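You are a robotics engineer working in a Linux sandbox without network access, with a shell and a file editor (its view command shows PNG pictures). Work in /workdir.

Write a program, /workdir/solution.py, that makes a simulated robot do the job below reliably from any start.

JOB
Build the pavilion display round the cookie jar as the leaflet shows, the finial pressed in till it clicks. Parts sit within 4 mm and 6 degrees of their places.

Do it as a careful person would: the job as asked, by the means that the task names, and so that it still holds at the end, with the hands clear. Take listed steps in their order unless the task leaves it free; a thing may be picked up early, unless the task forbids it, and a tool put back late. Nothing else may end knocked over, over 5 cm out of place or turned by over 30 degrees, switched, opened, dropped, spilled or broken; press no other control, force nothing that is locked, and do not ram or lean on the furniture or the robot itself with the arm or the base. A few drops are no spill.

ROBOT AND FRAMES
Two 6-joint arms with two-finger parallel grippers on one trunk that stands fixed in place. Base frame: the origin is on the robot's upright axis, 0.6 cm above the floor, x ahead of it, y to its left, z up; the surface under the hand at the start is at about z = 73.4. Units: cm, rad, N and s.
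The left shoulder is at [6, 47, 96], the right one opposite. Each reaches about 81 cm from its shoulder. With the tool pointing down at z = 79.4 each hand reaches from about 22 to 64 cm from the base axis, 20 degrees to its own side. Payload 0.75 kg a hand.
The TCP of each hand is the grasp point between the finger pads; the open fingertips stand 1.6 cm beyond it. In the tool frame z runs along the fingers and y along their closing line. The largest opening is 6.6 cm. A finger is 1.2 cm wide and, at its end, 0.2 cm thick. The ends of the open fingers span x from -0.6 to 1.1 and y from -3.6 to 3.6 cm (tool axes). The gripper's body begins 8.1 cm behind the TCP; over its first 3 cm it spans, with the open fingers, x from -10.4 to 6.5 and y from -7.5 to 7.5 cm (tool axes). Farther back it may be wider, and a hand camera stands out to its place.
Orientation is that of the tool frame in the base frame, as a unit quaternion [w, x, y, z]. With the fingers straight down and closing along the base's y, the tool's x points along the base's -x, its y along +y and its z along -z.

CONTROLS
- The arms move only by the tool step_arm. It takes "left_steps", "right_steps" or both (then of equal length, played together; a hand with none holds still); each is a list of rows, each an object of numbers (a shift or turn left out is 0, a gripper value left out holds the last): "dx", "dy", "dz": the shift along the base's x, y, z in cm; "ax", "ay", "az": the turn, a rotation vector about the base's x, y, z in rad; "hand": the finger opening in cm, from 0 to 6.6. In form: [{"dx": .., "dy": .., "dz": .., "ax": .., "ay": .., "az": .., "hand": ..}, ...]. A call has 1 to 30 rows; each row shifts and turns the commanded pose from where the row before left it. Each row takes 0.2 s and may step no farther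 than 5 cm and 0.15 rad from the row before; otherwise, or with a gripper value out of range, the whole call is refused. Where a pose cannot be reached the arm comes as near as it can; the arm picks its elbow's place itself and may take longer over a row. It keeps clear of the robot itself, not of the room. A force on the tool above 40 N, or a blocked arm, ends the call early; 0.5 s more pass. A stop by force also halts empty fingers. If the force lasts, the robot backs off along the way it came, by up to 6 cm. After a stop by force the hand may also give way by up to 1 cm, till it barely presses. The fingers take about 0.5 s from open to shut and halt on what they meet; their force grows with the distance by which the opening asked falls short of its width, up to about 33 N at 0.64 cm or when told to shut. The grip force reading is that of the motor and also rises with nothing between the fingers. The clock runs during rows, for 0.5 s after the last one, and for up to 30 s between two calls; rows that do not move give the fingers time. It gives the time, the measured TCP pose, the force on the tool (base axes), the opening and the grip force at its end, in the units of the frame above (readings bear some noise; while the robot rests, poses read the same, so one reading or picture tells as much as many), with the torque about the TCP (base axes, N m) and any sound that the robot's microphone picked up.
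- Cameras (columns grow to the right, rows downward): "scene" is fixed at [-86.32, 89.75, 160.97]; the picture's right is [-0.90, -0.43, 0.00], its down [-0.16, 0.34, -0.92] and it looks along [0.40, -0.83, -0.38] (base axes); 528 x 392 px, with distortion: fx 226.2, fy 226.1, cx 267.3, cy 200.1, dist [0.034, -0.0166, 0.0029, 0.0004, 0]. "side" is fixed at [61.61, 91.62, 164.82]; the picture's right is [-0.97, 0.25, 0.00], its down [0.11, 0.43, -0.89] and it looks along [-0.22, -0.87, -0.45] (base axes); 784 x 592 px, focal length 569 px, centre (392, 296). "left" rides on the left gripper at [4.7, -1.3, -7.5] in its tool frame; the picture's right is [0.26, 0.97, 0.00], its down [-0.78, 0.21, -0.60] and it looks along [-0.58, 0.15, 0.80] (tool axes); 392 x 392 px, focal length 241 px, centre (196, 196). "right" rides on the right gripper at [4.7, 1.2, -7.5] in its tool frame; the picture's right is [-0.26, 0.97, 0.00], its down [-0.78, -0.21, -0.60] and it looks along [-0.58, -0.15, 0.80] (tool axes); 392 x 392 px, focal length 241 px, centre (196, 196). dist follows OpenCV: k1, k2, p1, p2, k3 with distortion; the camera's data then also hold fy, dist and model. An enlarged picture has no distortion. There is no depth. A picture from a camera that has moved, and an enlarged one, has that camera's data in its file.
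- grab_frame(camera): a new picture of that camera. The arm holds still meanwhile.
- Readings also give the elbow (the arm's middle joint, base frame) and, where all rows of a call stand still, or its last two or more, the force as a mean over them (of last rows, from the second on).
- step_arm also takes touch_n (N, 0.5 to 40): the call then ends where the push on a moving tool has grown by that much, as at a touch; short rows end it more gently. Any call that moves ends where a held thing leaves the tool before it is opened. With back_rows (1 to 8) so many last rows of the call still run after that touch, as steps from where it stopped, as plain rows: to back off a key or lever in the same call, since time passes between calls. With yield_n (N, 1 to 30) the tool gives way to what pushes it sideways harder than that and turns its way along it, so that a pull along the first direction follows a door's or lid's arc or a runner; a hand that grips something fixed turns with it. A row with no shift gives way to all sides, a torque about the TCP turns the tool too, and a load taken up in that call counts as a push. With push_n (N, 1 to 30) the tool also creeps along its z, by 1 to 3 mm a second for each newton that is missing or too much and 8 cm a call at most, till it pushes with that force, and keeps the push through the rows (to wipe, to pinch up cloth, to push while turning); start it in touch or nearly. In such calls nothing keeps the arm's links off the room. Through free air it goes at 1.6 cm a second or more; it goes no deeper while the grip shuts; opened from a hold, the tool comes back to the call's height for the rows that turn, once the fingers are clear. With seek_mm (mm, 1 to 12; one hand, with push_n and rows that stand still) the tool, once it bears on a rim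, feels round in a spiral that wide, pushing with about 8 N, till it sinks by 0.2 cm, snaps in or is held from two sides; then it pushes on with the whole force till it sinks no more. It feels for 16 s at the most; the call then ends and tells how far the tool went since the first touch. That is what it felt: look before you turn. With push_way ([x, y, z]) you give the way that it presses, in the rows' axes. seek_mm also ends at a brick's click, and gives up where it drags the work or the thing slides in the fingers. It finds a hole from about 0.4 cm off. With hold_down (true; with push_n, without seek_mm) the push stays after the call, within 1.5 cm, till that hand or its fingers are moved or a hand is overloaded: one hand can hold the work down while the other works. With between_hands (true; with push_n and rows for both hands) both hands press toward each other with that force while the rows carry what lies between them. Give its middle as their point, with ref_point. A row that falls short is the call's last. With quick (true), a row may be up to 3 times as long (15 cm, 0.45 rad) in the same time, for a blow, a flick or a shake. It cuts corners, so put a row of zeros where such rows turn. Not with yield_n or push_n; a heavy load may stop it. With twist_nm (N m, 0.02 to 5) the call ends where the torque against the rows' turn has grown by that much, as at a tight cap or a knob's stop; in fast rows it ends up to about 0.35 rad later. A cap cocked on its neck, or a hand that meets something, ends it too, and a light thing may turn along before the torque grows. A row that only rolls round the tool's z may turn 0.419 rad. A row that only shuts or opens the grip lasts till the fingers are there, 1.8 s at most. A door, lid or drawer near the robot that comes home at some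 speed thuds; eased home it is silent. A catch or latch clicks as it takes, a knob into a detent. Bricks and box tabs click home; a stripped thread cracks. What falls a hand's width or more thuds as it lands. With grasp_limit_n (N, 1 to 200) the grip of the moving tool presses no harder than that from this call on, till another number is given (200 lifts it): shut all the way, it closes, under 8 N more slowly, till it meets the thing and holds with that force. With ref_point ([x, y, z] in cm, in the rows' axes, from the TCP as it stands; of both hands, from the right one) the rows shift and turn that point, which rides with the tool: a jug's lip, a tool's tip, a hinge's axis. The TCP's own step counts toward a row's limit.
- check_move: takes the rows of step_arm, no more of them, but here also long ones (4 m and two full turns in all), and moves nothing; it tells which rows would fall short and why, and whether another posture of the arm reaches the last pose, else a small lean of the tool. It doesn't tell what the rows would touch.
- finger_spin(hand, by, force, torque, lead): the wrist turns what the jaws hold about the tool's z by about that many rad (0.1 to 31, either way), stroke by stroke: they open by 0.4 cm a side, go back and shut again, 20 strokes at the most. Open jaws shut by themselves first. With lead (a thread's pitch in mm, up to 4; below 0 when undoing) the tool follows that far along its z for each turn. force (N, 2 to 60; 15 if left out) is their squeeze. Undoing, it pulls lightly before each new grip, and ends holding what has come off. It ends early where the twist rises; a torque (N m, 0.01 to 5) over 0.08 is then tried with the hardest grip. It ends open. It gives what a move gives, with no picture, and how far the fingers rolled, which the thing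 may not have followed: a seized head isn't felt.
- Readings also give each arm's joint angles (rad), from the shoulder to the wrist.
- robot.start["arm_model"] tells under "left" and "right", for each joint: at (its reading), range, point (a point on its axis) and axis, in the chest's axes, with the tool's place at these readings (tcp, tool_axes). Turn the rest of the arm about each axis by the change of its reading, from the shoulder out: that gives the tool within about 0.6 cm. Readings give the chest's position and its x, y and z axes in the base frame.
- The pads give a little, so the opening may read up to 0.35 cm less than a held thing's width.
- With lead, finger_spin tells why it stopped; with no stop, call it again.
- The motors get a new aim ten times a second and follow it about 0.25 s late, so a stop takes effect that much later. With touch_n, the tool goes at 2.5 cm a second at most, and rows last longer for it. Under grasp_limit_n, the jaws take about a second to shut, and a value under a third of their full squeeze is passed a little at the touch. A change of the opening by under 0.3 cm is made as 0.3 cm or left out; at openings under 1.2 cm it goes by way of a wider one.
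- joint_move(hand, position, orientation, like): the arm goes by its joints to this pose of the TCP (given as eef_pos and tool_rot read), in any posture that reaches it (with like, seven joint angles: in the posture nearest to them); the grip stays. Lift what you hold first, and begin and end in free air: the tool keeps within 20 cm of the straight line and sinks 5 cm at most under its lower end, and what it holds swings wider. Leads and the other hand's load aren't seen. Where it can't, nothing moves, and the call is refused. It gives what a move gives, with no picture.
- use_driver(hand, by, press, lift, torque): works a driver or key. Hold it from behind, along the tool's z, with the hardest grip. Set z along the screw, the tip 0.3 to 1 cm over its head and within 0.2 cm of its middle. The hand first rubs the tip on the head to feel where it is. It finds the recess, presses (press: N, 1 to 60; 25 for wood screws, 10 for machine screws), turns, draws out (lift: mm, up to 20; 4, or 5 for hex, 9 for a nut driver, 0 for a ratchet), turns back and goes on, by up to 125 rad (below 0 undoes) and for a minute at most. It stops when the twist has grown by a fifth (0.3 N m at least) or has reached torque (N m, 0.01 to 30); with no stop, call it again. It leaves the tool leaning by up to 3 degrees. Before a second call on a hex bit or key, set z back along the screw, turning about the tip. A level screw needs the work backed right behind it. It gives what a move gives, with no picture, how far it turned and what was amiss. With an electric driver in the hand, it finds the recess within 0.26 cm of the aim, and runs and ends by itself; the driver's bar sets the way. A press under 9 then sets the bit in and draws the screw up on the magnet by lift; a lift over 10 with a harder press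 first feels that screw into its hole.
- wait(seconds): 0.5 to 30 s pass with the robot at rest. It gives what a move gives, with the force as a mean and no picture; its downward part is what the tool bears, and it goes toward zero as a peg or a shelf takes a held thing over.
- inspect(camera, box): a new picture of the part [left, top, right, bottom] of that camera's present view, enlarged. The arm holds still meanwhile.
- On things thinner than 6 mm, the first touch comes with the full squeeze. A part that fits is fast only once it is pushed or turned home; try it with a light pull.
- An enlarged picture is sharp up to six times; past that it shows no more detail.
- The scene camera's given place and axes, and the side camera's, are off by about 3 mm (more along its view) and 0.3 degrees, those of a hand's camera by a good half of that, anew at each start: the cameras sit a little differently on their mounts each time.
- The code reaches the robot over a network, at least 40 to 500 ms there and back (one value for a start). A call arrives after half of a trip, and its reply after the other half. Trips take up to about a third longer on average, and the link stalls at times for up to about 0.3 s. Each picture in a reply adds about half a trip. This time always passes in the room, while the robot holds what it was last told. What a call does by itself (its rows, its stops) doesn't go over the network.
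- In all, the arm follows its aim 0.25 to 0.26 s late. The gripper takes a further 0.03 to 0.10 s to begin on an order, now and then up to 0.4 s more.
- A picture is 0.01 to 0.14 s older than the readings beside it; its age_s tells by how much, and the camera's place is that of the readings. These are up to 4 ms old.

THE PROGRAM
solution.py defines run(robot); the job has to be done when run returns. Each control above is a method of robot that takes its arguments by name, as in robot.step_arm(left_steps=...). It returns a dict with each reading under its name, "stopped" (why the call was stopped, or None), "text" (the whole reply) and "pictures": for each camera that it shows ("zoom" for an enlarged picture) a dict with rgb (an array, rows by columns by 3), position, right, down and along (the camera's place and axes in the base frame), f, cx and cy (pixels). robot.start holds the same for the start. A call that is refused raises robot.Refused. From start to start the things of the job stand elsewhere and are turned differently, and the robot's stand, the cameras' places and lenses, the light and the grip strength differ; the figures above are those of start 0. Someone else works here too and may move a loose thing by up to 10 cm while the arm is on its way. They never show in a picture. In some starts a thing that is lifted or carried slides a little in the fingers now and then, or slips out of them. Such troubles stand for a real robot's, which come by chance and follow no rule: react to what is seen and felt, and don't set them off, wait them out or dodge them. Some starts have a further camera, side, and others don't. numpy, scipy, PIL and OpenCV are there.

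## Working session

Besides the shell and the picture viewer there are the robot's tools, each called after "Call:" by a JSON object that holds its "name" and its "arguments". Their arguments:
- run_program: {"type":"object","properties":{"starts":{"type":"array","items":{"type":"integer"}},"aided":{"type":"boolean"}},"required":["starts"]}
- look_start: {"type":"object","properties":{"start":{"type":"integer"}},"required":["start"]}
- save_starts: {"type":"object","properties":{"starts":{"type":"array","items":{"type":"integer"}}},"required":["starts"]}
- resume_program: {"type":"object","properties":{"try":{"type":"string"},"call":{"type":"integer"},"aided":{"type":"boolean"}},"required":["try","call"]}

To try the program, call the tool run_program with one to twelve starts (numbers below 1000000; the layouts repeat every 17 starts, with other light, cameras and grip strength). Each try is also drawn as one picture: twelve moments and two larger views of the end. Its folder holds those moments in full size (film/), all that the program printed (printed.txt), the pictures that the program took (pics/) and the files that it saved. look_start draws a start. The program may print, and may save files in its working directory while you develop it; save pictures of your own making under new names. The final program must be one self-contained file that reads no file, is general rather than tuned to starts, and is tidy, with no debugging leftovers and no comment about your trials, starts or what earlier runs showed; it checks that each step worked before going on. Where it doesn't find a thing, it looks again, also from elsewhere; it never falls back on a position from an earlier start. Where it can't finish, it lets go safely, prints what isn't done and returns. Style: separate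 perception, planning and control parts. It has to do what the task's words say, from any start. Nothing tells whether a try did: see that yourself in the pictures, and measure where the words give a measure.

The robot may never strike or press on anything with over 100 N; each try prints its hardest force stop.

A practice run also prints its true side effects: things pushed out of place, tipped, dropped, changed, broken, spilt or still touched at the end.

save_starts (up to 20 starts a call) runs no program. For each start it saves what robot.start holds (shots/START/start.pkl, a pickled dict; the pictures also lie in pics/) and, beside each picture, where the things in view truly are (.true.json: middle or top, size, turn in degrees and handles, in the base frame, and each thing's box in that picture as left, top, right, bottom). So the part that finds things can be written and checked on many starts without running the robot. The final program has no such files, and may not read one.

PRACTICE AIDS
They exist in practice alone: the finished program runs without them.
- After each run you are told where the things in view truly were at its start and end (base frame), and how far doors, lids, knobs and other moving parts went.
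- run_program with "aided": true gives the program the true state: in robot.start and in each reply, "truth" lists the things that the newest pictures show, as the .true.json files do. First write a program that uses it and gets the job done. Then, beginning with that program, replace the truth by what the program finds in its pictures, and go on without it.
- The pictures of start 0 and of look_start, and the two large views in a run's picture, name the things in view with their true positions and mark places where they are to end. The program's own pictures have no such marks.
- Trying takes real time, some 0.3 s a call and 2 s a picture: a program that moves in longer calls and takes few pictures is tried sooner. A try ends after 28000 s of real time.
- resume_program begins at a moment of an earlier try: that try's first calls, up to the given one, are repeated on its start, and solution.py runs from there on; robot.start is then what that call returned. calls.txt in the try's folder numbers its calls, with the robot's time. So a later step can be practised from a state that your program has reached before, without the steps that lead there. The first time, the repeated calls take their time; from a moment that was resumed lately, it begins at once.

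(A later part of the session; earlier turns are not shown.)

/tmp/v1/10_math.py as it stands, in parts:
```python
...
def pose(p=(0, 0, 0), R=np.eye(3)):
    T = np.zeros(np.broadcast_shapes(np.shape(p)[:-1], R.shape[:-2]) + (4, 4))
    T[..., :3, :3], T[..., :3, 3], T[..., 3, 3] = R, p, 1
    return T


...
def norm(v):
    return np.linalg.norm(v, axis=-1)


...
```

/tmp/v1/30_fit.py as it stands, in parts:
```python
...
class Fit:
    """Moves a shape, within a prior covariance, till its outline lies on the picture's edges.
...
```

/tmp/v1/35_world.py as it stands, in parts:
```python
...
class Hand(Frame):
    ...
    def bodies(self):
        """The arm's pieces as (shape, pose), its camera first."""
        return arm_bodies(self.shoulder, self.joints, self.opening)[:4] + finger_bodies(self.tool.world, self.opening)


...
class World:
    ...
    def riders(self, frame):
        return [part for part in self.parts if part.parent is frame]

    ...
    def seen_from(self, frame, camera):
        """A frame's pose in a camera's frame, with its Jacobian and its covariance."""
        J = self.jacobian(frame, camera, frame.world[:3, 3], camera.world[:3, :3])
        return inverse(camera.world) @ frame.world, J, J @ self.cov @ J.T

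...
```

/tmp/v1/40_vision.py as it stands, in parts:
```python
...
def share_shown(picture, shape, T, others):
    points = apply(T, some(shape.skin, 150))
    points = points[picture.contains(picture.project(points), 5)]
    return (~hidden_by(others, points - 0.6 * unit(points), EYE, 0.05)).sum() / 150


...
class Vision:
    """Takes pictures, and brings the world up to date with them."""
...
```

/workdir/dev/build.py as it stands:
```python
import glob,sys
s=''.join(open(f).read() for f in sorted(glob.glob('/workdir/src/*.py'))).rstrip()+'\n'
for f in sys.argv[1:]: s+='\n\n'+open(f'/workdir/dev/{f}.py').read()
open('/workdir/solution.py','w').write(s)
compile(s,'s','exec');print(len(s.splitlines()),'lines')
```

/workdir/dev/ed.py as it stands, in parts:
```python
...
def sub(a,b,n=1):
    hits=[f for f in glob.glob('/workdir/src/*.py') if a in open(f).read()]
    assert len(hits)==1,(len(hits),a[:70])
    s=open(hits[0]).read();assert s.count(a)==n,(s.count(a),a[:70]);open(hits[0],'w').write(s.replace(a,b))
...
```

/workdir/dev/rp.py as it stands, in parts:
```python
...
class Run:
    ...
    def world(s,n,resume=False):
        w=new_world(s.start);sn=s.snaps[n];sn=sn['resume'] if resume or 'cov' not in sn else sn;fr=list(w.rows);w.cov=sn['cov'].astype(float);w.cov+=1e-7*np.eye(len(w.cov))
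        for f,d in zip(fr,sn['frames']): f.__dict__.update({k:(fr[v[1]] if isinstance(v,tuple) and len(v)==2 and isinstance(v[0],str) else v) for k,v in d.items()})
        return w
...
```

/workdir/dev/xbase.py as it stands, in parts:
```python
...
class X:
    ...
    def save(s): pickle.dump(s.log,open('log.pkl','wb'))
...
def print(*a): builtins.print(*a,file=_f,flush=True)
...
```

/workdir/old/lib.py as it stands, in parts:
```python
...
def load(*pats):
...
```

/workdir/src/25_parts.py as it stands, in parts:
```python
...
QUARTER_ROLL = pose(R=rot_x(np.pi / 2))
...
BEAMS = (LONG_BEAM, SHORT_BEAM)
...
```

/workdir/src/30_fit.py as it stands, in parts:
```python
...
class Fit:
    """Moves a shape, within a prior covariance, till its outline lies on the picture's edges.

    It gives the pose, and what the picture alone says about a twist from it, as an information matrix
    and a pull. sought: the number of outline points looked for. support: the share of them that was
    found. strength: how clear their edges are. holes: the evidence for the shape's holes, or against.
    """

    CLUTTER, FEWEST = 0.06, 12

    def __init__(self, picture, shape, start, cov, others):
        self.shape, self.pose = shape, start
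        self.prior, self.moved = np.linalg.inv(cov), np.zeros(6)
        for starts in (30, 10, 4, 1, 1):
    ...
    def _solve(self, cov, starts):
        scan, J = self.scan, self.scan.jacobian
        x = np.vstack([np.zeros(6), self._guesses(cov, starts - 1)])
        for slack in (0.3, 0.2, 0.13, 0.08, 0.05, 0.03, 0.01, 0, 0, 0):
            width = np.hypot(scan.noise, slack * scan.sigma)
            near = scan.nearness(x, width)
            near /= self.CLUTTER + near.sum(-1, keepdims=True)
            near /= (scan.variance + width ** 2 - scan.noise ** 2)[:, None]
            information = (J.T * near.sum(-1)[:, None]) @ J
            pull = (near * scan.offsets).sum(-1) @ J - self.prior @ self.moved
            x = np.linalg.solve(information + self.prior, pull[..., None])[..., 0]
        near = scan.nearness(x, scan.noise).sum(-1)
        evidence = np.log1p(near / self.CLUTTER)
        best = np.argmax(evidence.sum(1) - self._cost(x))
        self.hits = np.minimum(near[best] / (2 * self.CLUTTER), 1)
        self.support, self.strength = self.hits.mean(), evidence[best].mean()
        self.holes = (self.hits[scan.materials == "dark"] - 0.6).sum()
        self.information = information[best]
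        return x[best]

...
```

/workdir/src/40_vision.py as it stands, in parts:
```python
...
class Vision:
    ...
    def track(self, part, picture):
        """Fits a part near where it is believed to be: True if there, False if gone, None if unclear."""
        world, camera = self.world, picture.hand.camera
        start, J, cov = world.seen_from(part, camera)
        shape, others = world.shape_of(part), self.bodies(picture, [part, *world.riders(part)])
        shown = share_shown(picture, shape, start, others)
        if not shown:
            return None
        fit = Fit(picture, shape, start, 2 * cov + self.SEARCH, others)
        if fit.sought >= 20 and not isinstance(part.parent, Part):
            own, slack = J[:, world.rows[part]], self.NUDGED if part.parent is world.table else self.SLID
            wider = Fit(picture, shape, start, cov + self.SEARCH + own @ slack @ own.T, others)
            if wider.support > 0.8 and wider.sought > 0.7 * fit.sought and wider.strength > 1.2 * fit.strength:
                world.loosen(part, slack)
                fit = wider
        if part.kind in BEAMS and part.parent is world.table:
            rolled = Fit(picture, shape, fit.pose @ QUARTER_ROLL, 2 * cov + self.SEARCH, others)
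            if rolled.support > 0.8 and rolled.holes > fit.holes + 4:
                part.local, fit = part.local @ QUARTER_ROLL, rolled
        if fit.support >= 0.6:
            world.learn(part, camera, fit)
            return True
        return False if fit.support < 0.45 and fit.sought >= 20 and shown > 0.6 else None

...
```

```bash
cd /workdir/dev; cat psim.py log.py s1.py t19.py pall.sh syn.py
```

```text
from lib import *
from contextlib import suppress
def fillworld(w,s,rng=None):
    th=things(s);w.table.local=pose(true_pose([t for t in th if 'plinth' in t['name']][0])[2,3]*UP)
    for h in w.hands:
        if rng: h.offsets=rng.normal(0,1,6)*np.radians([1,.7,.7,3,1.5,2.5])
        w.move(h,PARKED-h.offsets)
    for t in th:
        k=kind_of(t)
        if k is POST: continue
        p=[p for p in w.of_kind(k) if not p.known][0];w.put_on_table(p,k.resting(true_pose(t),w.level),0,0)
    lf=w.of_kind(LEAFLET)[0]
    if not lf.known:
        P=np.vstack([p.skin for p in w.parts if p.known]);x=P[np.abs(P[:,1]+45)<23,0].max()
        w.put_on_table(lf,pose([x+11.5,-45,w.level],rot_z(-np.pi/2)),0,0)
    for p in w.riders(None):
        for s2 in list(range(s%17,62,17))+[170000+s%17]:
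            t2=things(s2);c=[t for t in t2 if kind_of(t) is p.kind];pl=[t for t in t2 if 'plinth' in t['name']]
            for t in c if pl else []:
                T=p.kind.resting(w.plinth.world@inverse(true_pose(pl[0]))@true_pose(t),w.level)
                if not p.known and all(norm(T[:3,3]-q.world[:3,3])>4 for q in w.of_kind(p.kind) if q.known): w.put_on_table(p,T,0,0)
o=[]
def go(a,q):
    if not in_range(a.hand,q,1): raise Setback('range'+str(np.round(q-a.hand.offsets,2)))
    a.world.move(a.hand,q-a.hand.offsets)
def follow(a,path,pace=1,**k):
    go(a,path[-1])
    if k:
        st=S[-1];p=st.part;p.parent=a.world.table;p.local=shifted(inverse(p.parent.world)@p.local,-st.shift);c=apply(st.tools[0],FINGERTIP)*[1,0,0]*(p.kind is not PLINTH)
        for j in range(20):
            r=p.world[:3,:3]@c;d=st.shift/20;rho=p.kind.high[0]**2/4;om=np.cross(r,d)/(rho+r@r)*UP;p.local=twisted(p.local,np.r_[d-np.cross(om,r),om])
def glide(a,T,*x,**k): go(a,a.hand.posture(T));a.clicked=bool(k);return 0
def grip(a,w): a.hand.opening=w or (S[-1].width if isinstance(S[-1],Move) else 0)
Arm.follow=follow;Arm.glide=glide;Arm.settle=glide;Arm.grip=grip;Arm.relax=lambda a:0;Arm.anchor=lambda a:setattr(a,'adrift',False)
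Vision.shoot=Vision.zoom=lambda *a:1;Vision.review=Vision.watch=lambda v,*a:set(v.world.parts);Vision.track=lambda *a:True
Handler.wake=Handler.survey=Handler.search=lambda *a:0
S=[];_p=Builder.perform
def ln(T): return angle_between(T[:3,2],-UP)
def perform(b,m):
    S.append(m);k=m.part.kind
    if len(S)>6 and all(x.part is m.part for x in S[-7:]): b.setbacks=6;raise Setback('loop')
    if isinstance(m,Move): o.append(f"{k.name[:2]}:{m.hand.name[0]}{m.cost:.0f}({ln(m.part.world@m.grasp):.1f}"+(f">{ln(m.base.world@m.place@m.grasp):.1f}" if k is FINIAL else '')+f"){'' if m.base is b.world.plinth else '*'}")
    else: o.append(f"DRAW-{k.name[:2]}:{m.hand.name[0]}{m.shift[:2].round()}")
    _p(b,m)
Builder.perform=perform
def sb(s,*a): Exception.__init__(s,*a);x='<'+a[0].upper()+'>';x in o[-3:] or o.append(x)
Setback.__init__=sb
_w=Handler.post_watcher
def pw(h,m):
    r=_w(h,m)
    if not r: o.append('NOWATCH')
    elif norm(r.camera.world[:3,3]-destination(h.world,m)[:3,3])>50: o.append('far')
    return r
Handler.post_watcher=pw
_k=Handler.park
Handler.park=lambda h,x:_k(h,x) or o.append('NOPARK')
def plot(B,name):
    w=B.world;im=np.full((330,560,3),255,np.uint8);P=lambda p:np.c_[230-p[:,1]*3.8,380-p[:,0]*3.8].astype(np.int32)
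    for p in w.parts:
        if p.known: cv2.polylines(im,[cv2.convexHull(P(p.skin))],True,{LONG_BEAM:(0,0,255),SHORT_BEAM:(160,160,0),FINIAL:(0,160,255)}.get(p.kind,(90,90,90)),1+(p.parent is w.table and bool(p.kind.grips)))
    for h in w.hands:
        for r in(60,70): cv2.circle(im,tuple(P(h.shoulder[None])[0].tolist()),int(r*3.8),(255,200,200))
    g=grid(np.arange(15,100,2),np.arange(-85,60,2))
    for p in P(g[(g@w.bounds[:,:2].T+w.bounds[:,2]<0).all(1)]): cv2.circle(im,tuple(p.tolist()),0,(0,200,0))
    cv2.putText(im,str(name),(5,20),0,.7,0);cv2.imwrite(f'/tmp/p{name}.png',im)
if __name__=='__main__':
  for s in map(int,sys.argv[1:]):
    class R: start=pickle.load(open(f'../shots/{s}/start.pkl','rb'))
    B=Builder(R);fillworld(B.world,s,np.random.default_rng(s));t0=time.time();o.clear()
    try: B.build();ok='ok'
    except Setback: ok='FAIL'
    plot(B,s);B.stand_back();print(s,ok,f'{time.time()-t0:.0f}s',' '.join(o),flush=True)
import pickle,time,traceback,os,zlib,base64
np.set_printoptions(precision=2,suppress=True,linewidth=200)
class D:
    n=0;t=0;cap=3600;out=None;truth=[];fits=[];pics={};snaps={};stop=None;B=None;verbose=False;setbacks=0;maxset=8;t0=time.time();state=None;recs=[]
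def L(*a): print(f'[{D.n}]',*a,file=D.out,flush=True)
class Halt(BaseException): pass
def nm(p): return 'table' if not isinstance(p,Part) else p.kind.name.replace('post holder','holder').replace('cookie ','').split()[0][:6]+(str(D.B.world.of_kind(p.kind).index(p)) if len(D.B.world.of_kind(p.kind))>1 else '')
def snap():
    w=D.B.world;fr=list(w.rows);H=D.B.handler
    return dict(cov=w.cov.copy(),frames=[{k:(('F',fr.index(v)) if isinstance(v,Frame) else v) for k,v in f.__dict__.items() if k!='kind'} for f in fr],
      arms=[{k:v for k,v in a.__dict__.items() if k not in('robot','world','hand')} for a in H.arms.values()],gains=[H.vision.gains.get(h) for h in w.hands],bounds=w.bounds)
def restore(B,s):
    w=B.world;fr=list(w.rows);w.cov=s['cov'].copy();w.bounds=s['bounds'];B.handler.vision.mounted=set(w.hands)
    for f,d in zip(fr,s['frames']): f.__dict__.update({k:(fr[v[1]] if isinstance(v,tuple) and len(v)==2 and isinstance(v[0],str) else v) for k,v in d.items()})
    for a,d in zip(B.handler.arms.values(),s['arms']): a.__dict__.update(d)
    for h,g in zip(w.hands,s['gains']):
        if g is not None: B.handler.vision.gains[h]=g;B.handler.vision.samples[h]=[0]*9
class Tap:
    def __init__(s,r): s.r=r;s.start=r.start;s.Refused=r.Refused
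    def __getattr__(s,k):
        def f(**kw):
            D.n+=1
            if time.time()-D.t0>D.cap: raise Halt
            try: r=getattr(s.r,k)(**kw)
            except s.Refused as e: L('REFUSED',k,e);raise
            D.t=r.get('time_s',D.t)
            if k in('grab_frame','inspect'): D.truth=r.get('truth') or [];D.data=list(r['pictures'].values())[0]
            ex=[l for l in r['text'].splitlines() if any(x in l.lower() for x in('sound','reach','stop','click','thud','heard'))]
            if ex or r['stopped']: L('!!',k,r['stopped'],ex)
            return r
        return f
def flush_pics():
    for n,(pic,fits) in D.pics.items():
        s=2 if pic.size[0]<500 else 1
        im=cv2.resize(pic.rgb.clip(0,255).astype(np.uint8)[...,::-1],None,fx=s,fy=s,interpolation=cv2.INTER_CUBIC)
        for f in fits:
            if f.sought>=f.FEWEST:
                for p,k in zip(f.scan.pixels,f.hits): cv2.circle(im,tuple(np.rint(((p+.5)*s-.5)*8).astype(int).tolist()),12,(0,255,0) if k>.5 else (255,0,255),-1,cv2.LINE_AA,3)
        cv2.imwrite(f'f{n:04d}.jpg',cv2.resize(im,(640,640),interpolation=cv2.INTER_AREA),[1,80])
    D.pics={}
def wrap(c,name,before=None,after=None):
    o=getattr(c,name)
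    def f(s,*a,**k):
        b=before(s,*a,**k) if before else None
        r=o(s,*a,**k)
        if after: after(s,r,b,*a,**k)
        return r
    setattr(c,name,f)
def _pic(s,r,b,data,hand,gain):
    if np.ndim(gain):
        if len(D.pics)>8: keep=dict(list(D.pics.items())[-3:]);flush_pics();D.pics=keep
        s.n=D.n;s.truth=D.truth;D.pics[D.n]=(s,[]);D.snaps[D.n]=dict(snap(),hand=hand.name,cam={k:data[k] for k in('f','cx','cy')},truth=D.truth)
wrap(Picture,'__init__',after=_pic)
wrap(Fit,'__init__',after=lambda s,*a:D.fits.append(s))
def tru(p,pic):
    c=[t for t in pic.truth if t['name'].replace('pavilion ','')==p.kind.name]
    if not c: return ''
    t=min(c,key=lambda t:norm(t['centre']-p.middle));e=p.middle-t['centre']
    return f"({e[0]:.1f},{e[1]:.1f},{e[2]:.1f})"
def _tr(s,r,b,p,pic):
    F=[f for f in D.fits if f.sought>=Fit.FEWEST]
    if F:
        f=max(F,key=lambda f:f.support);D.pics.get(pic.n,(0,[]))[1].append(f);d=twist_to(b,inverse(pic.hand.camera.world)@p.world)
        D.recs.append(f"{'' if D.last==pic.n else f'#{pic.n}{pic.hand.name[0]} '}{nm(p)}{'=' if r else '?' if r is None else '!'}{f.support*100:.0f}{'w'*(len(F)>1)}"+(f"/{norm(d[:3]):.2f}{tru(p,pic)}" if r and (norm(d[:3])>.15 or p.parent in[h.tool for h in s.world.hands]) else ''));D.last=pic.n
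D.last=0
wrap(Vision,'track',lambda s,p,pic:(D.fits.clear(),inverse(pic.hand.camera.world)@p.world)[1],_tr)
def _sp(s,r,b,p,pic):
    F=[f for f in D.fits if f.sought>=Fit.FEWEST]
    if F:
        f=max([f for f in F if f.scan.picture is F[-1].scan.picture],key=lambda f:f.merit);D.pics.get(f.scan.picture.n,(0,[]))[1].append(f)
        D.recs.append(f"#{pic.n}{'SPOT' if r else 'nospot'}:{nm(p)}{f.support*100:.0f}/{f.sought}"+(tru(p,pic) if r else ''))
wrap(Vision,'spot',lambda *a:D.fits.clear(),_sp)
def _fl(*a,**k):
    if D.recs: L('  see',' '.join(D.recs));D.recs=[];D.last=0
for _n in('review','watch'): wrap(Vision,_n,after=_fl)
def lean(T): return angle_between(T[:3,2],-UP)
def _mv(tag):
    def f(s,m,*a):
        D.snaps[D.n]={**D.snaps.get(D.n,{}),'resume':snap()}
        L(tag,nm(m.part),m.hand.name,f'cost {m.cost:.1f} lean {lean(m.part.world@m.grasp):.2f}>{lean(m.base.world@m.place@m.grasp):.2f} open {m.opening:.1f} at',m.part.middle,'to',nm(m.base),m.place[:3,3],f't={D.t:.0f} real={time.time()-D.t0:.0f} cpu={time.process_time():.0f}')
        if tag=='PICK' and D.stop and D.stop(m): raise Halt
    return f
wrap(Handler,'take',_mv('PICK'),lambda s,r,b,m:L('  held',m.hand.opening));wrap(Handler,'seat',_mv('SET'));wrap(Handler,'lay_down',_mv('LAY'));wrap(Handler,'abandon',_mv('ABANDON'))
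wrap(Arm,'anchor',lambda s:L('  anchor',s.hand.name,np.degrees(s.command-s.hand.readings)))
wrap(Handler,'insert',after=lambda s,r,b,m,w,a:r or L('  RETRY',nm(m.part)))
wrap(World,'lose',lambda s,p:(_fl(),L('  LOSE',nm(p))))
wrap(Handler,'measure',after=lambda s,r,b,m,w:L('  misfit',*misfit(s.world,m),'inhand',twist_to(pose(),m.part.local@m.grasp)))
def _lg(s,r,b,m,w):
    _fl();L('  DONE',twist_to(m.place,m.part.local))
wrap(Handler,'let_go',lambda s,m,w:L('  letgo',*misfit(s.world,m)),_lg)
wrap(Handler,'draw',lambda s,k:L('DRAW',nm(k.part),k.hand.name,k.part.middle,k.shift,f'lean {lean(k.part.world@k.tools[0]):.2f}'))
wrap(Handler,'search',lambda s,p,*a:L('SEARCH',nm(p),p.hint))
wrap(Handler,'survey',after=lambda s,*a:L('SURVEYED',f'{s.world.level:.2f}',[np.degrees(h.offsets).round(1) for h in s.world.hands],'lost',[nm(p) for p in s.world.parts if not p.known]))
wrap(Arm,'glide',lambda s,*a,**k:D.n,lambda s,r,b,T,*a,**k:L('    glide',f'{r:.2f}',D.n-b,(s.hand.tool.world-T)[:3,3],s.force))
wrap(Arm,'settle',lambda s,*a:D.n,lambda s,r,b,T,P,*a:D.n>b and L('    settle',r,D.n-b,(apply(s.hand.tool.world,P)-apply(T,P))[0]))
wrap(Arm,'press',lambda s,d:setattr(D,'press',(s,s.hand.tool.world,[])),lambda s,r,b,d:(L('  press',r,*D.press[2]),setattr(D,'press',None)))
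D.press=None
wrap(Arm,'_ramp',after=lambda s,*a:D.press and D.press[2].append(f"{(D.press[1]-s.hand.tool.world)[2,3]:.2f}:{norm(s.force[:2]):.0f},{s.force[2]:.0f}"))
def _st(s,r,b,T):
    e=twist_to(T,s.hand.tool.world);print(f'[{D.n}]',s.hand.name[0],T[:3,3],e[:3],np.degrees(e[3:]),np.degrees(s.command-s.hand.readings),s.force,f'{np.degrees(s.droop):.3f}',file=D.steps)
wrap(Arm,'step_to',after=_st)
def _sb(s,*a):
    Exception.__init__(s,*a);_fl();L('SETBACK',*a);D.setbacks+=1
    if D.setbacks>D.maxset: raise Halt
Setback.__init__=_sb
wrap(Builder,'__init__',after=lambda s,*a:(setattr(D,'B',s),D.state and restore(s,D.state)))
_run=run
def run(robot):
    D.out=open('out.txt','w');D.steps=open('steps.txt','w');D.t0=time.time();tap=Tap(robot)
    if D.state: tap.start={**D.start,**{k:v for k,v in robot.start.items() if k!='pictures'}};Handler.survey=lambda s:None
    try: _run(tap)
    except Halt: L('HALT')
    except Exception: L(traceback.format_exc());print('crash')
    L('BELIEF',[(nm(p),p.middle.round(2).tolist()) for p in D.B.world.parts])
    _fl();flush_pics();L(f'END t={D.t:.0f} real={time.time()-D.t0:.0f} cpu={time.process_time():.0f}');D.out.close();D.steps.close()
    for s in D.snaps.values():
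        if 'cov' in s: s['cov']=s['cov'].astype(np.float32)
    st={k:v for k,v in tap.start.items() if k!='pictures'};st['pictures']={h:{**tap.start['pictures'][h],'rgb':tap.start['pictures'][h]['rgb']*0} for h in('left','right')}
    open('snaps.pkz','wb').write(zlib.compress(pickle.dumps(dict(start=st,snaps=D.snaps)),1))
D.maxset=8
from rp import *
res=[]
for name in sys.argv[1:]:
    R=Run(name)
    for n in sorted(R.files):
        w,pic=R.pic(n);V=Vision(None,w)
        for p in w.riders(w.table):
            if p.kind in BEAMS:
                s,J,c=w.seen_from(p,pic.hand.camera);ot=V.bodies(pic,[p])
                if not share_shown(pic,p.kind,s,ot): continue
                if abs(p.world[2,2])<.5: s=s@QUARTER_ROLL
                f=Fit(pic,p.kind,s,2*c+V.SEARCH,ot);g=Fit(pic,p.kind,f.pose@QUARTER_ROLL,2*c+V.SEARCH,ot)
                if max(f.support,g.support)>.8: res.append((f.holes-g.holes,norm(s[:3,3]),name[9:],n,p.kind.name[0],round(f.holes,1),round(g.holes,1),round(f.support,2),round(g.support,2)))
d=np.array([r[:2] for r in res])
for a,b in((0,15),(15,22),(22,35),(35,99)):
    k=(d[:,1]>a)&(d[:,1]<=b);print(a,b,k.sum(),np.percentile(d[k,0],[0,2,10,25,50,90]).round(1))
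print(*[' '.join(str(round(x,1) if isinstance(x,float) else x) for x in r) for r in sorted(res)[:4]],sep='; ')
(python psim.py $(echo $@ | tr ' ' '\n' | sed -n '1~2p') > /tmp/a.txt 2>&1 & python psim.py $(echo $@ | tr ' ' '\n' | sed -n '2~2p') > /tmp/b.txt 2>&1; wait); sort -n /tmp/a.txt /tmp/b.txt | sed -E 's/ [a-z]{2}:[lr][0-3]\([0-9.]*\)( |$)/ . /g; s/ [a-z]{2}:[lr][0-3]\([0-9.]*\)( |$)/ . /g; s/\. \././g;s/\. \././g'
from psim import *
def synth(n):
    rng=np.random.default_rng(n);s=n%17
    class R: start=pickle.load(open(f'../shots/{s}/start.pkl','rb'))
    B=Builder(R);w=B.world;fillworld(w,s,rng)
    sm=[p for p in w.parts if p.kind in(LONG_BEAM,SHORT_BEAM,FINIAL)]
    for p in sm: p.parent=None
    d=np.r_[rng.uniform(-2,2),rng.uniform(-5,5),0]
    for p in w.riders(w.table): p.local=shifted(p.local,d)
    for p in sm:
        F=footprints(w.things())
        while 1:
            T=pose([rng.uniform(28,70),w.holder.middle[1]+rng.uniform(-40,16),w.level],rot_z(rng.uniform(0,7)))@p.kind.rests[0]
            if F.query(apply(T,p.kind.skin)[:,:2])[0].min()>1.0 and min(norm((T[:3,3]-h.shoulder)[:2]) for h in w.hands)<73: break
        w.put_on_table(p,T,0,0)
    return B
if __name__=='__main__':
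  for n in map(int,sys.argv[1:]):
    B=synth(n);t0=time.time();o.clear()
    try: B.build();ok='ok'
    except Setback: ok='FAIL'
    plot(B,n);B.stand_back();print(n,ok,f'{time.time()-t0:.0f}s',' '.join(o),flush=True)
```

```bash
cd /workdir/dev; cat ed.py rp.py | head -80; ls ../runs | tail -30; cat > t19.py <<'E'
from rp import *
res=[]
for name in sys.argv[2:]:
    R=Run(name)
    for n in sorted(R.files):
        w,pic=R.pic(n);V=Vision(None,w)
        for p in w.riders(w.table):
            if p.kind in BEAMS:
                s,J,c=w.seen_from(p,pic.hand.camera);ot=V.bodies(pic,[p])
                if not share_shown(pic,p.kind,s,ot): continue
                if abs(p.world[2,2])<.5: s=s@QUARTER_ROLL
                f=Fit(pic,p.kind,s,2*c+V.SEARCH,ot);g=Fit(pic,p.kind,f.pose@QUARTER_ROLL,2*c+V.SEARCH,ot)
                if min(f.support,g.support)>0 and max(f.support,g.support)>.7:
                    r=[pic.f/norm(s[:3,3])]
                    for h in(f,g):
                        k=h.scan.materials=='dark';r+=[k.sum(),h.hits[k].sum(),h.support]
                    res.append(r)
np.save(sys.argv[1],np.array(res))
E
(python t19.py /tmp/ra 017_start0 017_start1 017_start2 017_start3 017_start5 017_start6 & python t19.py /tmp/rb 017_start8 017_start9 017_start11 017_start12 017_start14 017_start16; wait)
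```

```text
import glob
def sub(a,b,n=1):
    hits=[f for f in glob.glob('/workdir/src/*.py') if a in open(f).read()]
    assert len(hits)==1,(len(hits),a[:70])
    s=open(hits[0]).read();assert s.count(a)==n,(s.count(a),a[:70]);open(hits[0],'w').write(s.replace(a,b))
def between(a,z,b):
    "replace from the start of a up to (not including) z"
    hits=[f for f in glob.glob('/workdir/src/*.py') if a in open(f).read()]
    assert len(hits)==1,(len(hits),a[:70])
    s=open(hits[0]).read();assert s.count(a)==1,a;i=s.index(a);j=s.index(z,i+1) if z else len(s);open(hits[0],'w').write(s[:i]+b+s[j:])
from lib import *
import zlib,copy
class Run:
    def __init__(s,name):
        s.dir=f'/workdir/runs/{name}';d=pickle.loads(zlib.decompress(open(s.dir+'/snaps.pkz','rb').read()));s.start,s.snaps=d['start'],d['snaps']
        fs=sorted([f for f in glob.glob(s.dir+'/pics/*.png') if not os.path.basename(f).startswith('000')],key=lambda f:int(os.path.basename(f).split('_')[0]))
        ns=sorted(n for n,v in s.snaps.items() if 'hand' in v);s.files=dict(zip(ns,fs[len(fs)-len(ns):]))
    def world(s,n,resume=False):
        w=new_world(s.start);sn=s.snaps[n];sn=sn['resume'] if resume or 'cov' not in sn else sn;fr=list(w.rows);w.cov=sn['cov'].astype(float);w.cov+=1e-7*np.eye(len(w.cov))
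        for f,d in zip(fr,sn['frames']): f.__dict__.update({k:(fr[v[1]] if isinstance(v,tuple) and len(v)==2 and isinstance(v[0],str) else v) for k,v in d.items()})
        return w
    def pic(s,n,w=None):
        w=w or s.world(n);sn=s.snaps[n];i=int(sn['hand']=='right')
        return w,Picture(dict(sn['cam'],rgb=cv2.imread(s.files[n])[...,::-1]),w.hands[i],sn['gains'][i])
011_start13
011_start4
012_start13
012_start17
012_start19
012_start22
012_start28
012_start29
012_start31
012_start33
012_start4
012_start7
016_start1
016_start10
016_start13
016_start2
016_start4
016_start7
017_start0
017_start1
017_start11
017_start12
017_start14
017_start16
017_start2
017_start3
017_start5
017_start6
017_start8
017_start9
```

```bash
cd /workdir/dev; python -c "
import numpy as np
np.set_printoptions(precision=2,suppress=True,linewidth=200)
d=np.vstack([np.load('/tmp/ra.npy'),np.load('/tmp/rb.npy')])
for a,b in((0,5),(5,7),(7,9),(9,11),(11,15),(15,20),(20,99)):
    e=d[(d[:,0]>a)&(d[:,0]<=b)]
    print(a,b,len(e),'true n',e[:,1].mean().round(1),'rate',(e[:,2].sum()/e[:,1].sum()).round(2),'wrong n',e[:,4].mean().round(1),'rate',(e[:,5].sum()/max(1,e[:,4].sum())).round(2))
for nm,ex in (('c',lambda s:.6+0*s),('s',lambda s:np.minimum(.5,s/30)),('q',lambda s:np.clip((s-6)/16,0,.5))):
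  x=ex(d[:,0]);f=d[:,2]-x*d[:,1];g=d[:,5]-x*d[:,4]
  for m in(1.5,2,3):
    print(nm,m,'false',((g>f+m)&(d[:,6]>.8)).sum(),'recover close',((f>g+m)&(d[:,3]>.8))[d[:,0]>15].mean().round(2),'all',((f>g+m)&(d[:,3]>.8)).mean().round(2))
  print(d[np.argsort(f-g)[:4]])
"
```

```text
0 5 254 true n 8.6 rate 0.72 wrong n 8.0 rate 0.2
5 7 514 true n 9.3 rate 0.83 wrong n 7.4 rate 0.07
7 9 423 true n 6.4 rate 0.81 wrong n 6.3 rate 0.02
9 11 174 true n 5.7 rate 0.78 wrong n 5.3 rate 0.02
11 15 185 true n 9.2 rate 0.93 wrong n 4.6 rate 0.01
15 20 326 true n 11.2 rate 0.96 wrong n 1.6 rate 0.01
20 99 57 true n 7.7 rate 0.99 wrong n 3.7 rate 0.01
c 1.5 false 78 recover close 0.88 all 0.78
c 2 false 58 recover close 0.86 all 0.76
c 3 false 25 recover close 0.75 all 0.71
[[ 4.74 20.    0.    0.35  0.    0.    0.93]
 [ 3.92 20.    0.01  0.5   0.    0.    1.  ]
 [ 5.51 20.    0.45  0.56  0.    0.    0.85]
 [10.5  16.    0.    0.77  0.    0.    0.96]]
s 1.5 false 15 recover close 0.89 all 0.76
s 2 false 13 recover close 0.87 all 0.72
s 3 false 8 recover close 0.81 all 0.65
[[ 3.8   0.    0.    0.75 20.   10.08  0.61]
 [19.34 18.    0.    0.62  6.    0.01  0.94]
 [19.34 18.    0.    0.61  6.    0.01  0.94]
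 [10.5  16.    0.    0.77  0.    0.    0.96]]
q 1.5 false 9 recover close 0.89 all 0.7
q 2 false 8 recover close 0.87 all 0.67
q 3 false 6 recover close 0.81 all 0.63
[[ 3.8   0.    0.    0.75 20.   10.08  0.61]
 [ 3.88  0.    0.    0.89 12.    7.14  0.69]
 [19.34 18.    0.    0.62  6.    0.01  0.94]
 [19.34 18.    0.    0.61  6.    0.01  0.94]]
```

```bash
cd /workdir/dev; python - <<'E'
from ed import *
sub('''        self.holes = (self.hits[scan.materials == "dark"] - 0.6).sum()
''','''        self.holes = (self.hits - np.clip((scan.scale - 6) / 16, 0, 0.5))[scan.materials == "dark"].sum()
''')
sub('rolled.holes > fit.holes + 4','rolled.holes > fit.holes + 2')
sub('holes: the evidence for the shape\'s holes, or against.','holes: the evidence for the shape\'s holes, or, from near, against.')
E
sed -i 's/a.clicked=bool(k);return 0/return 0/; s/^Arm.follow=follow;/Arm.press=lambda a,d:setattr(a,"clicked",True) or True\nArm.follow=follow;/' psim.py; sed -i 's/cap=3600/cap=5500/' log.py; time sh pall.sh $(seq 0 16)
```

```text
0 ok 17s . DRAW-sh:r[-6. -5.] . . lo:r6(0.6)* . . fi:l7(0.3>0.3)* fi:r3(0.9>0.7)
1 ok 17s . DRAW-lo:r[-6. -6.] DRAW-lo:l[-6.  5.] sh:r6(0.6)* . . . fi:r2(0.6>1.0)
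2 ok 25s st:r0(0.0)* lo:r2(0.5)* DRAW-pl:r[-14.  -6.] . DRAW-sh:l[-6.  5.] . . lo:l4(0.1)* . sh:l4(0.5)* . fi:r4(0.0>1.6)
3 ok 15s . DRAW-sh:r[-7. -3.] . po:l4(0.9) lo:r4(0.7) lo:l5(0.5)* . sh:l4(0.6) sh:r5(0.7) . fi:r2(0.6>1.0)
4 ok 33s . DRAW-lo:r[-6. -5.] fi:r6(0.1>0.1)* . . lo:l4(0.3)* . sh:r4(0.6) . fi:r2(0.6>1.0)
5 ok 22s . DRAW-lo:r[-8.  1.] DRAW-sh:l[-8.  2.] fi:r5(0.3>0.3)* . po:r5(0.9) lo:r4(0.4) lo:l4(0.1)* . sh:l5(0.1)* . sh:l8(0.8)* . fi:r2(0.6>1.0)
6 ok 15s . . DRAW-lo:l[3. 7.] lo:l18(0.6)* lo:r7(0.9) . fi:l2(0.6>1.0)
7 ok 15s . DRAW-sh:l[-7.  3.] . . lo:l5(0.3)* . sh:l5(0.9) . fi:l3(0.6>1.0)
8 ok 16s . DRAW-sh:l[-6.  5.] . po:r5(1.1) po:l6(0.9) lo:l5(0.0)* . lo:l5(0.8) . sh:l4(0.5)* . fi:l7(0.6>0.6)* fi:r2(0.5>1.1)
9 ok 19s . DRAW-sh:l[-8.  1.] . lo:l7(0.1)* . lo:l5(0.5)* . sh:l5(0.3)* . sh:l4(0.4)* . fi:l6(0.0>0.0)* fi:r2(0.6>1.0)
10 ok 17s . DRAW-sh:l[-3.  1.] DRAW-sh:r[-8. -3.] . . lo:r4(0.4) . sh:l5(0.6)* . fi:l6(0.1>0.1)* fi:r2(0.6>1.0)
11 ok 21s . sh:r6(0.3)* DRAW-sh:r[-7. -4.] . . . fi:l6(0.3>0.3)* fi:r2(0.6>1.0)
12 ok 34s . DRAW-lo:l[-8.  0.] DRAW-sh:r[-3. -8.] sh:r4(0.5)* fi:r6(0.3>0.3)* . po:l4(0.9) . DRAW-lo:l[ 3. -0.] DRAW-lo:l[-3. -1.] lo:l16(0.6)* lo:r5(0.6) . sh:l4(0.8) . fi:r2(0.6>1.0)
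13 ok 12s . . lo:r5(0.8) sh:l5(0.0)* . sh:r5(0.8) . fi:r4(0.3>1.3)
14 ok 21s co:r0(0.1)* DRAW-pl:r[-4. -6.] . DRAW-sh:l[-7.  4.] . lo:l5(0.1)* . lo:l4(0.0)* . sh:l3(0.0)* . wi:r4(0.6) . fi:r3(0.6>1.0)
15 ok 16s . . lo:l4(0.3)* . lo:l4(0.3)* . sh:l4(0.3)* . sh:r6(0.8) . fi:r4(0.6>1.0)
16 ok 24s . sh:l7(0.0)* sh:r8(0.6)* . po:r5(0.9) lo:l8(0.0)* . lo:l11(0.5)* lo:r5(0.6) . fi:l9(0.3>0.3)* fi:l3(0.6>1.0)
real	3m22.884s
user	5m32.138s
sys	0m4.792s
```

```bash
cd /workdir/dev; python build.py log s1; cp -r ../src /tmp/src018; (SRC=/tmp/src018 nohup python syn.py $(seq 100 167) > /tmp/syn.txt 2>&1 &); head -20 lib.py
```

```text
2376 lines
import pickle,glob,sys,time,json,os
os.environ.setdefault('OMP_NUM_THREADS','1');os.environ.setdefault('OPENBLAS_NUM_THREADS','1')
for _f in sorted(glob.glob(os.environ.get('SRC','/workdir/src')+'/*.py')): exec(compile(open(_f).read(),_f,'exec'))
np.set_printoptions(precision=3,suppress=True,linewidth=200)
def camT(e):
    R=np.c_[e['right'],e['down'],e['along']];u,_,v=np.linalg.svd(R);return pose(e['position'],u@v)
def gain_of(es): return balance(np.concatenate([e['rgb'][::4,::4].reshape(-1,3) for e in es]))
def kind_of(t): return [k for k in KIT if t['name'].replace('pavilion ','')==k.name][0]
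def true_pose(t):
    n=t['name'];c=np.array(t['centre']);R=rot_z(np.radians(t['yaw']));z=t['foot_top_z'][0]
    z=(z+c[2]-t['size'][2]/2+t['foot_top_z'][1]-t['size'][2])/3 if n!='finial' else z
    T=pose([c[0],c[1],z],R)
    if 'plinth' in n: T=T@pose([0,1.2,0])
    if n=='post': T=T@pose([0,0,1.6])
    if 'beam' in n: T=T@pose([0,0,.8])
    if n=='finial': T=pose(c,R@rot_y(-np.radians(t['tilt'])))@pose([0,0,-1.2])
    return T
def draw(pic,fits,s=2):
    im=cv2.resize(pic.rgb.clip(0,255).astype(np.uint8)[...,::-1],None,fx=s,fy=s,interpolation=cv2.INTER_CUBIC)
    for f in fits:
```

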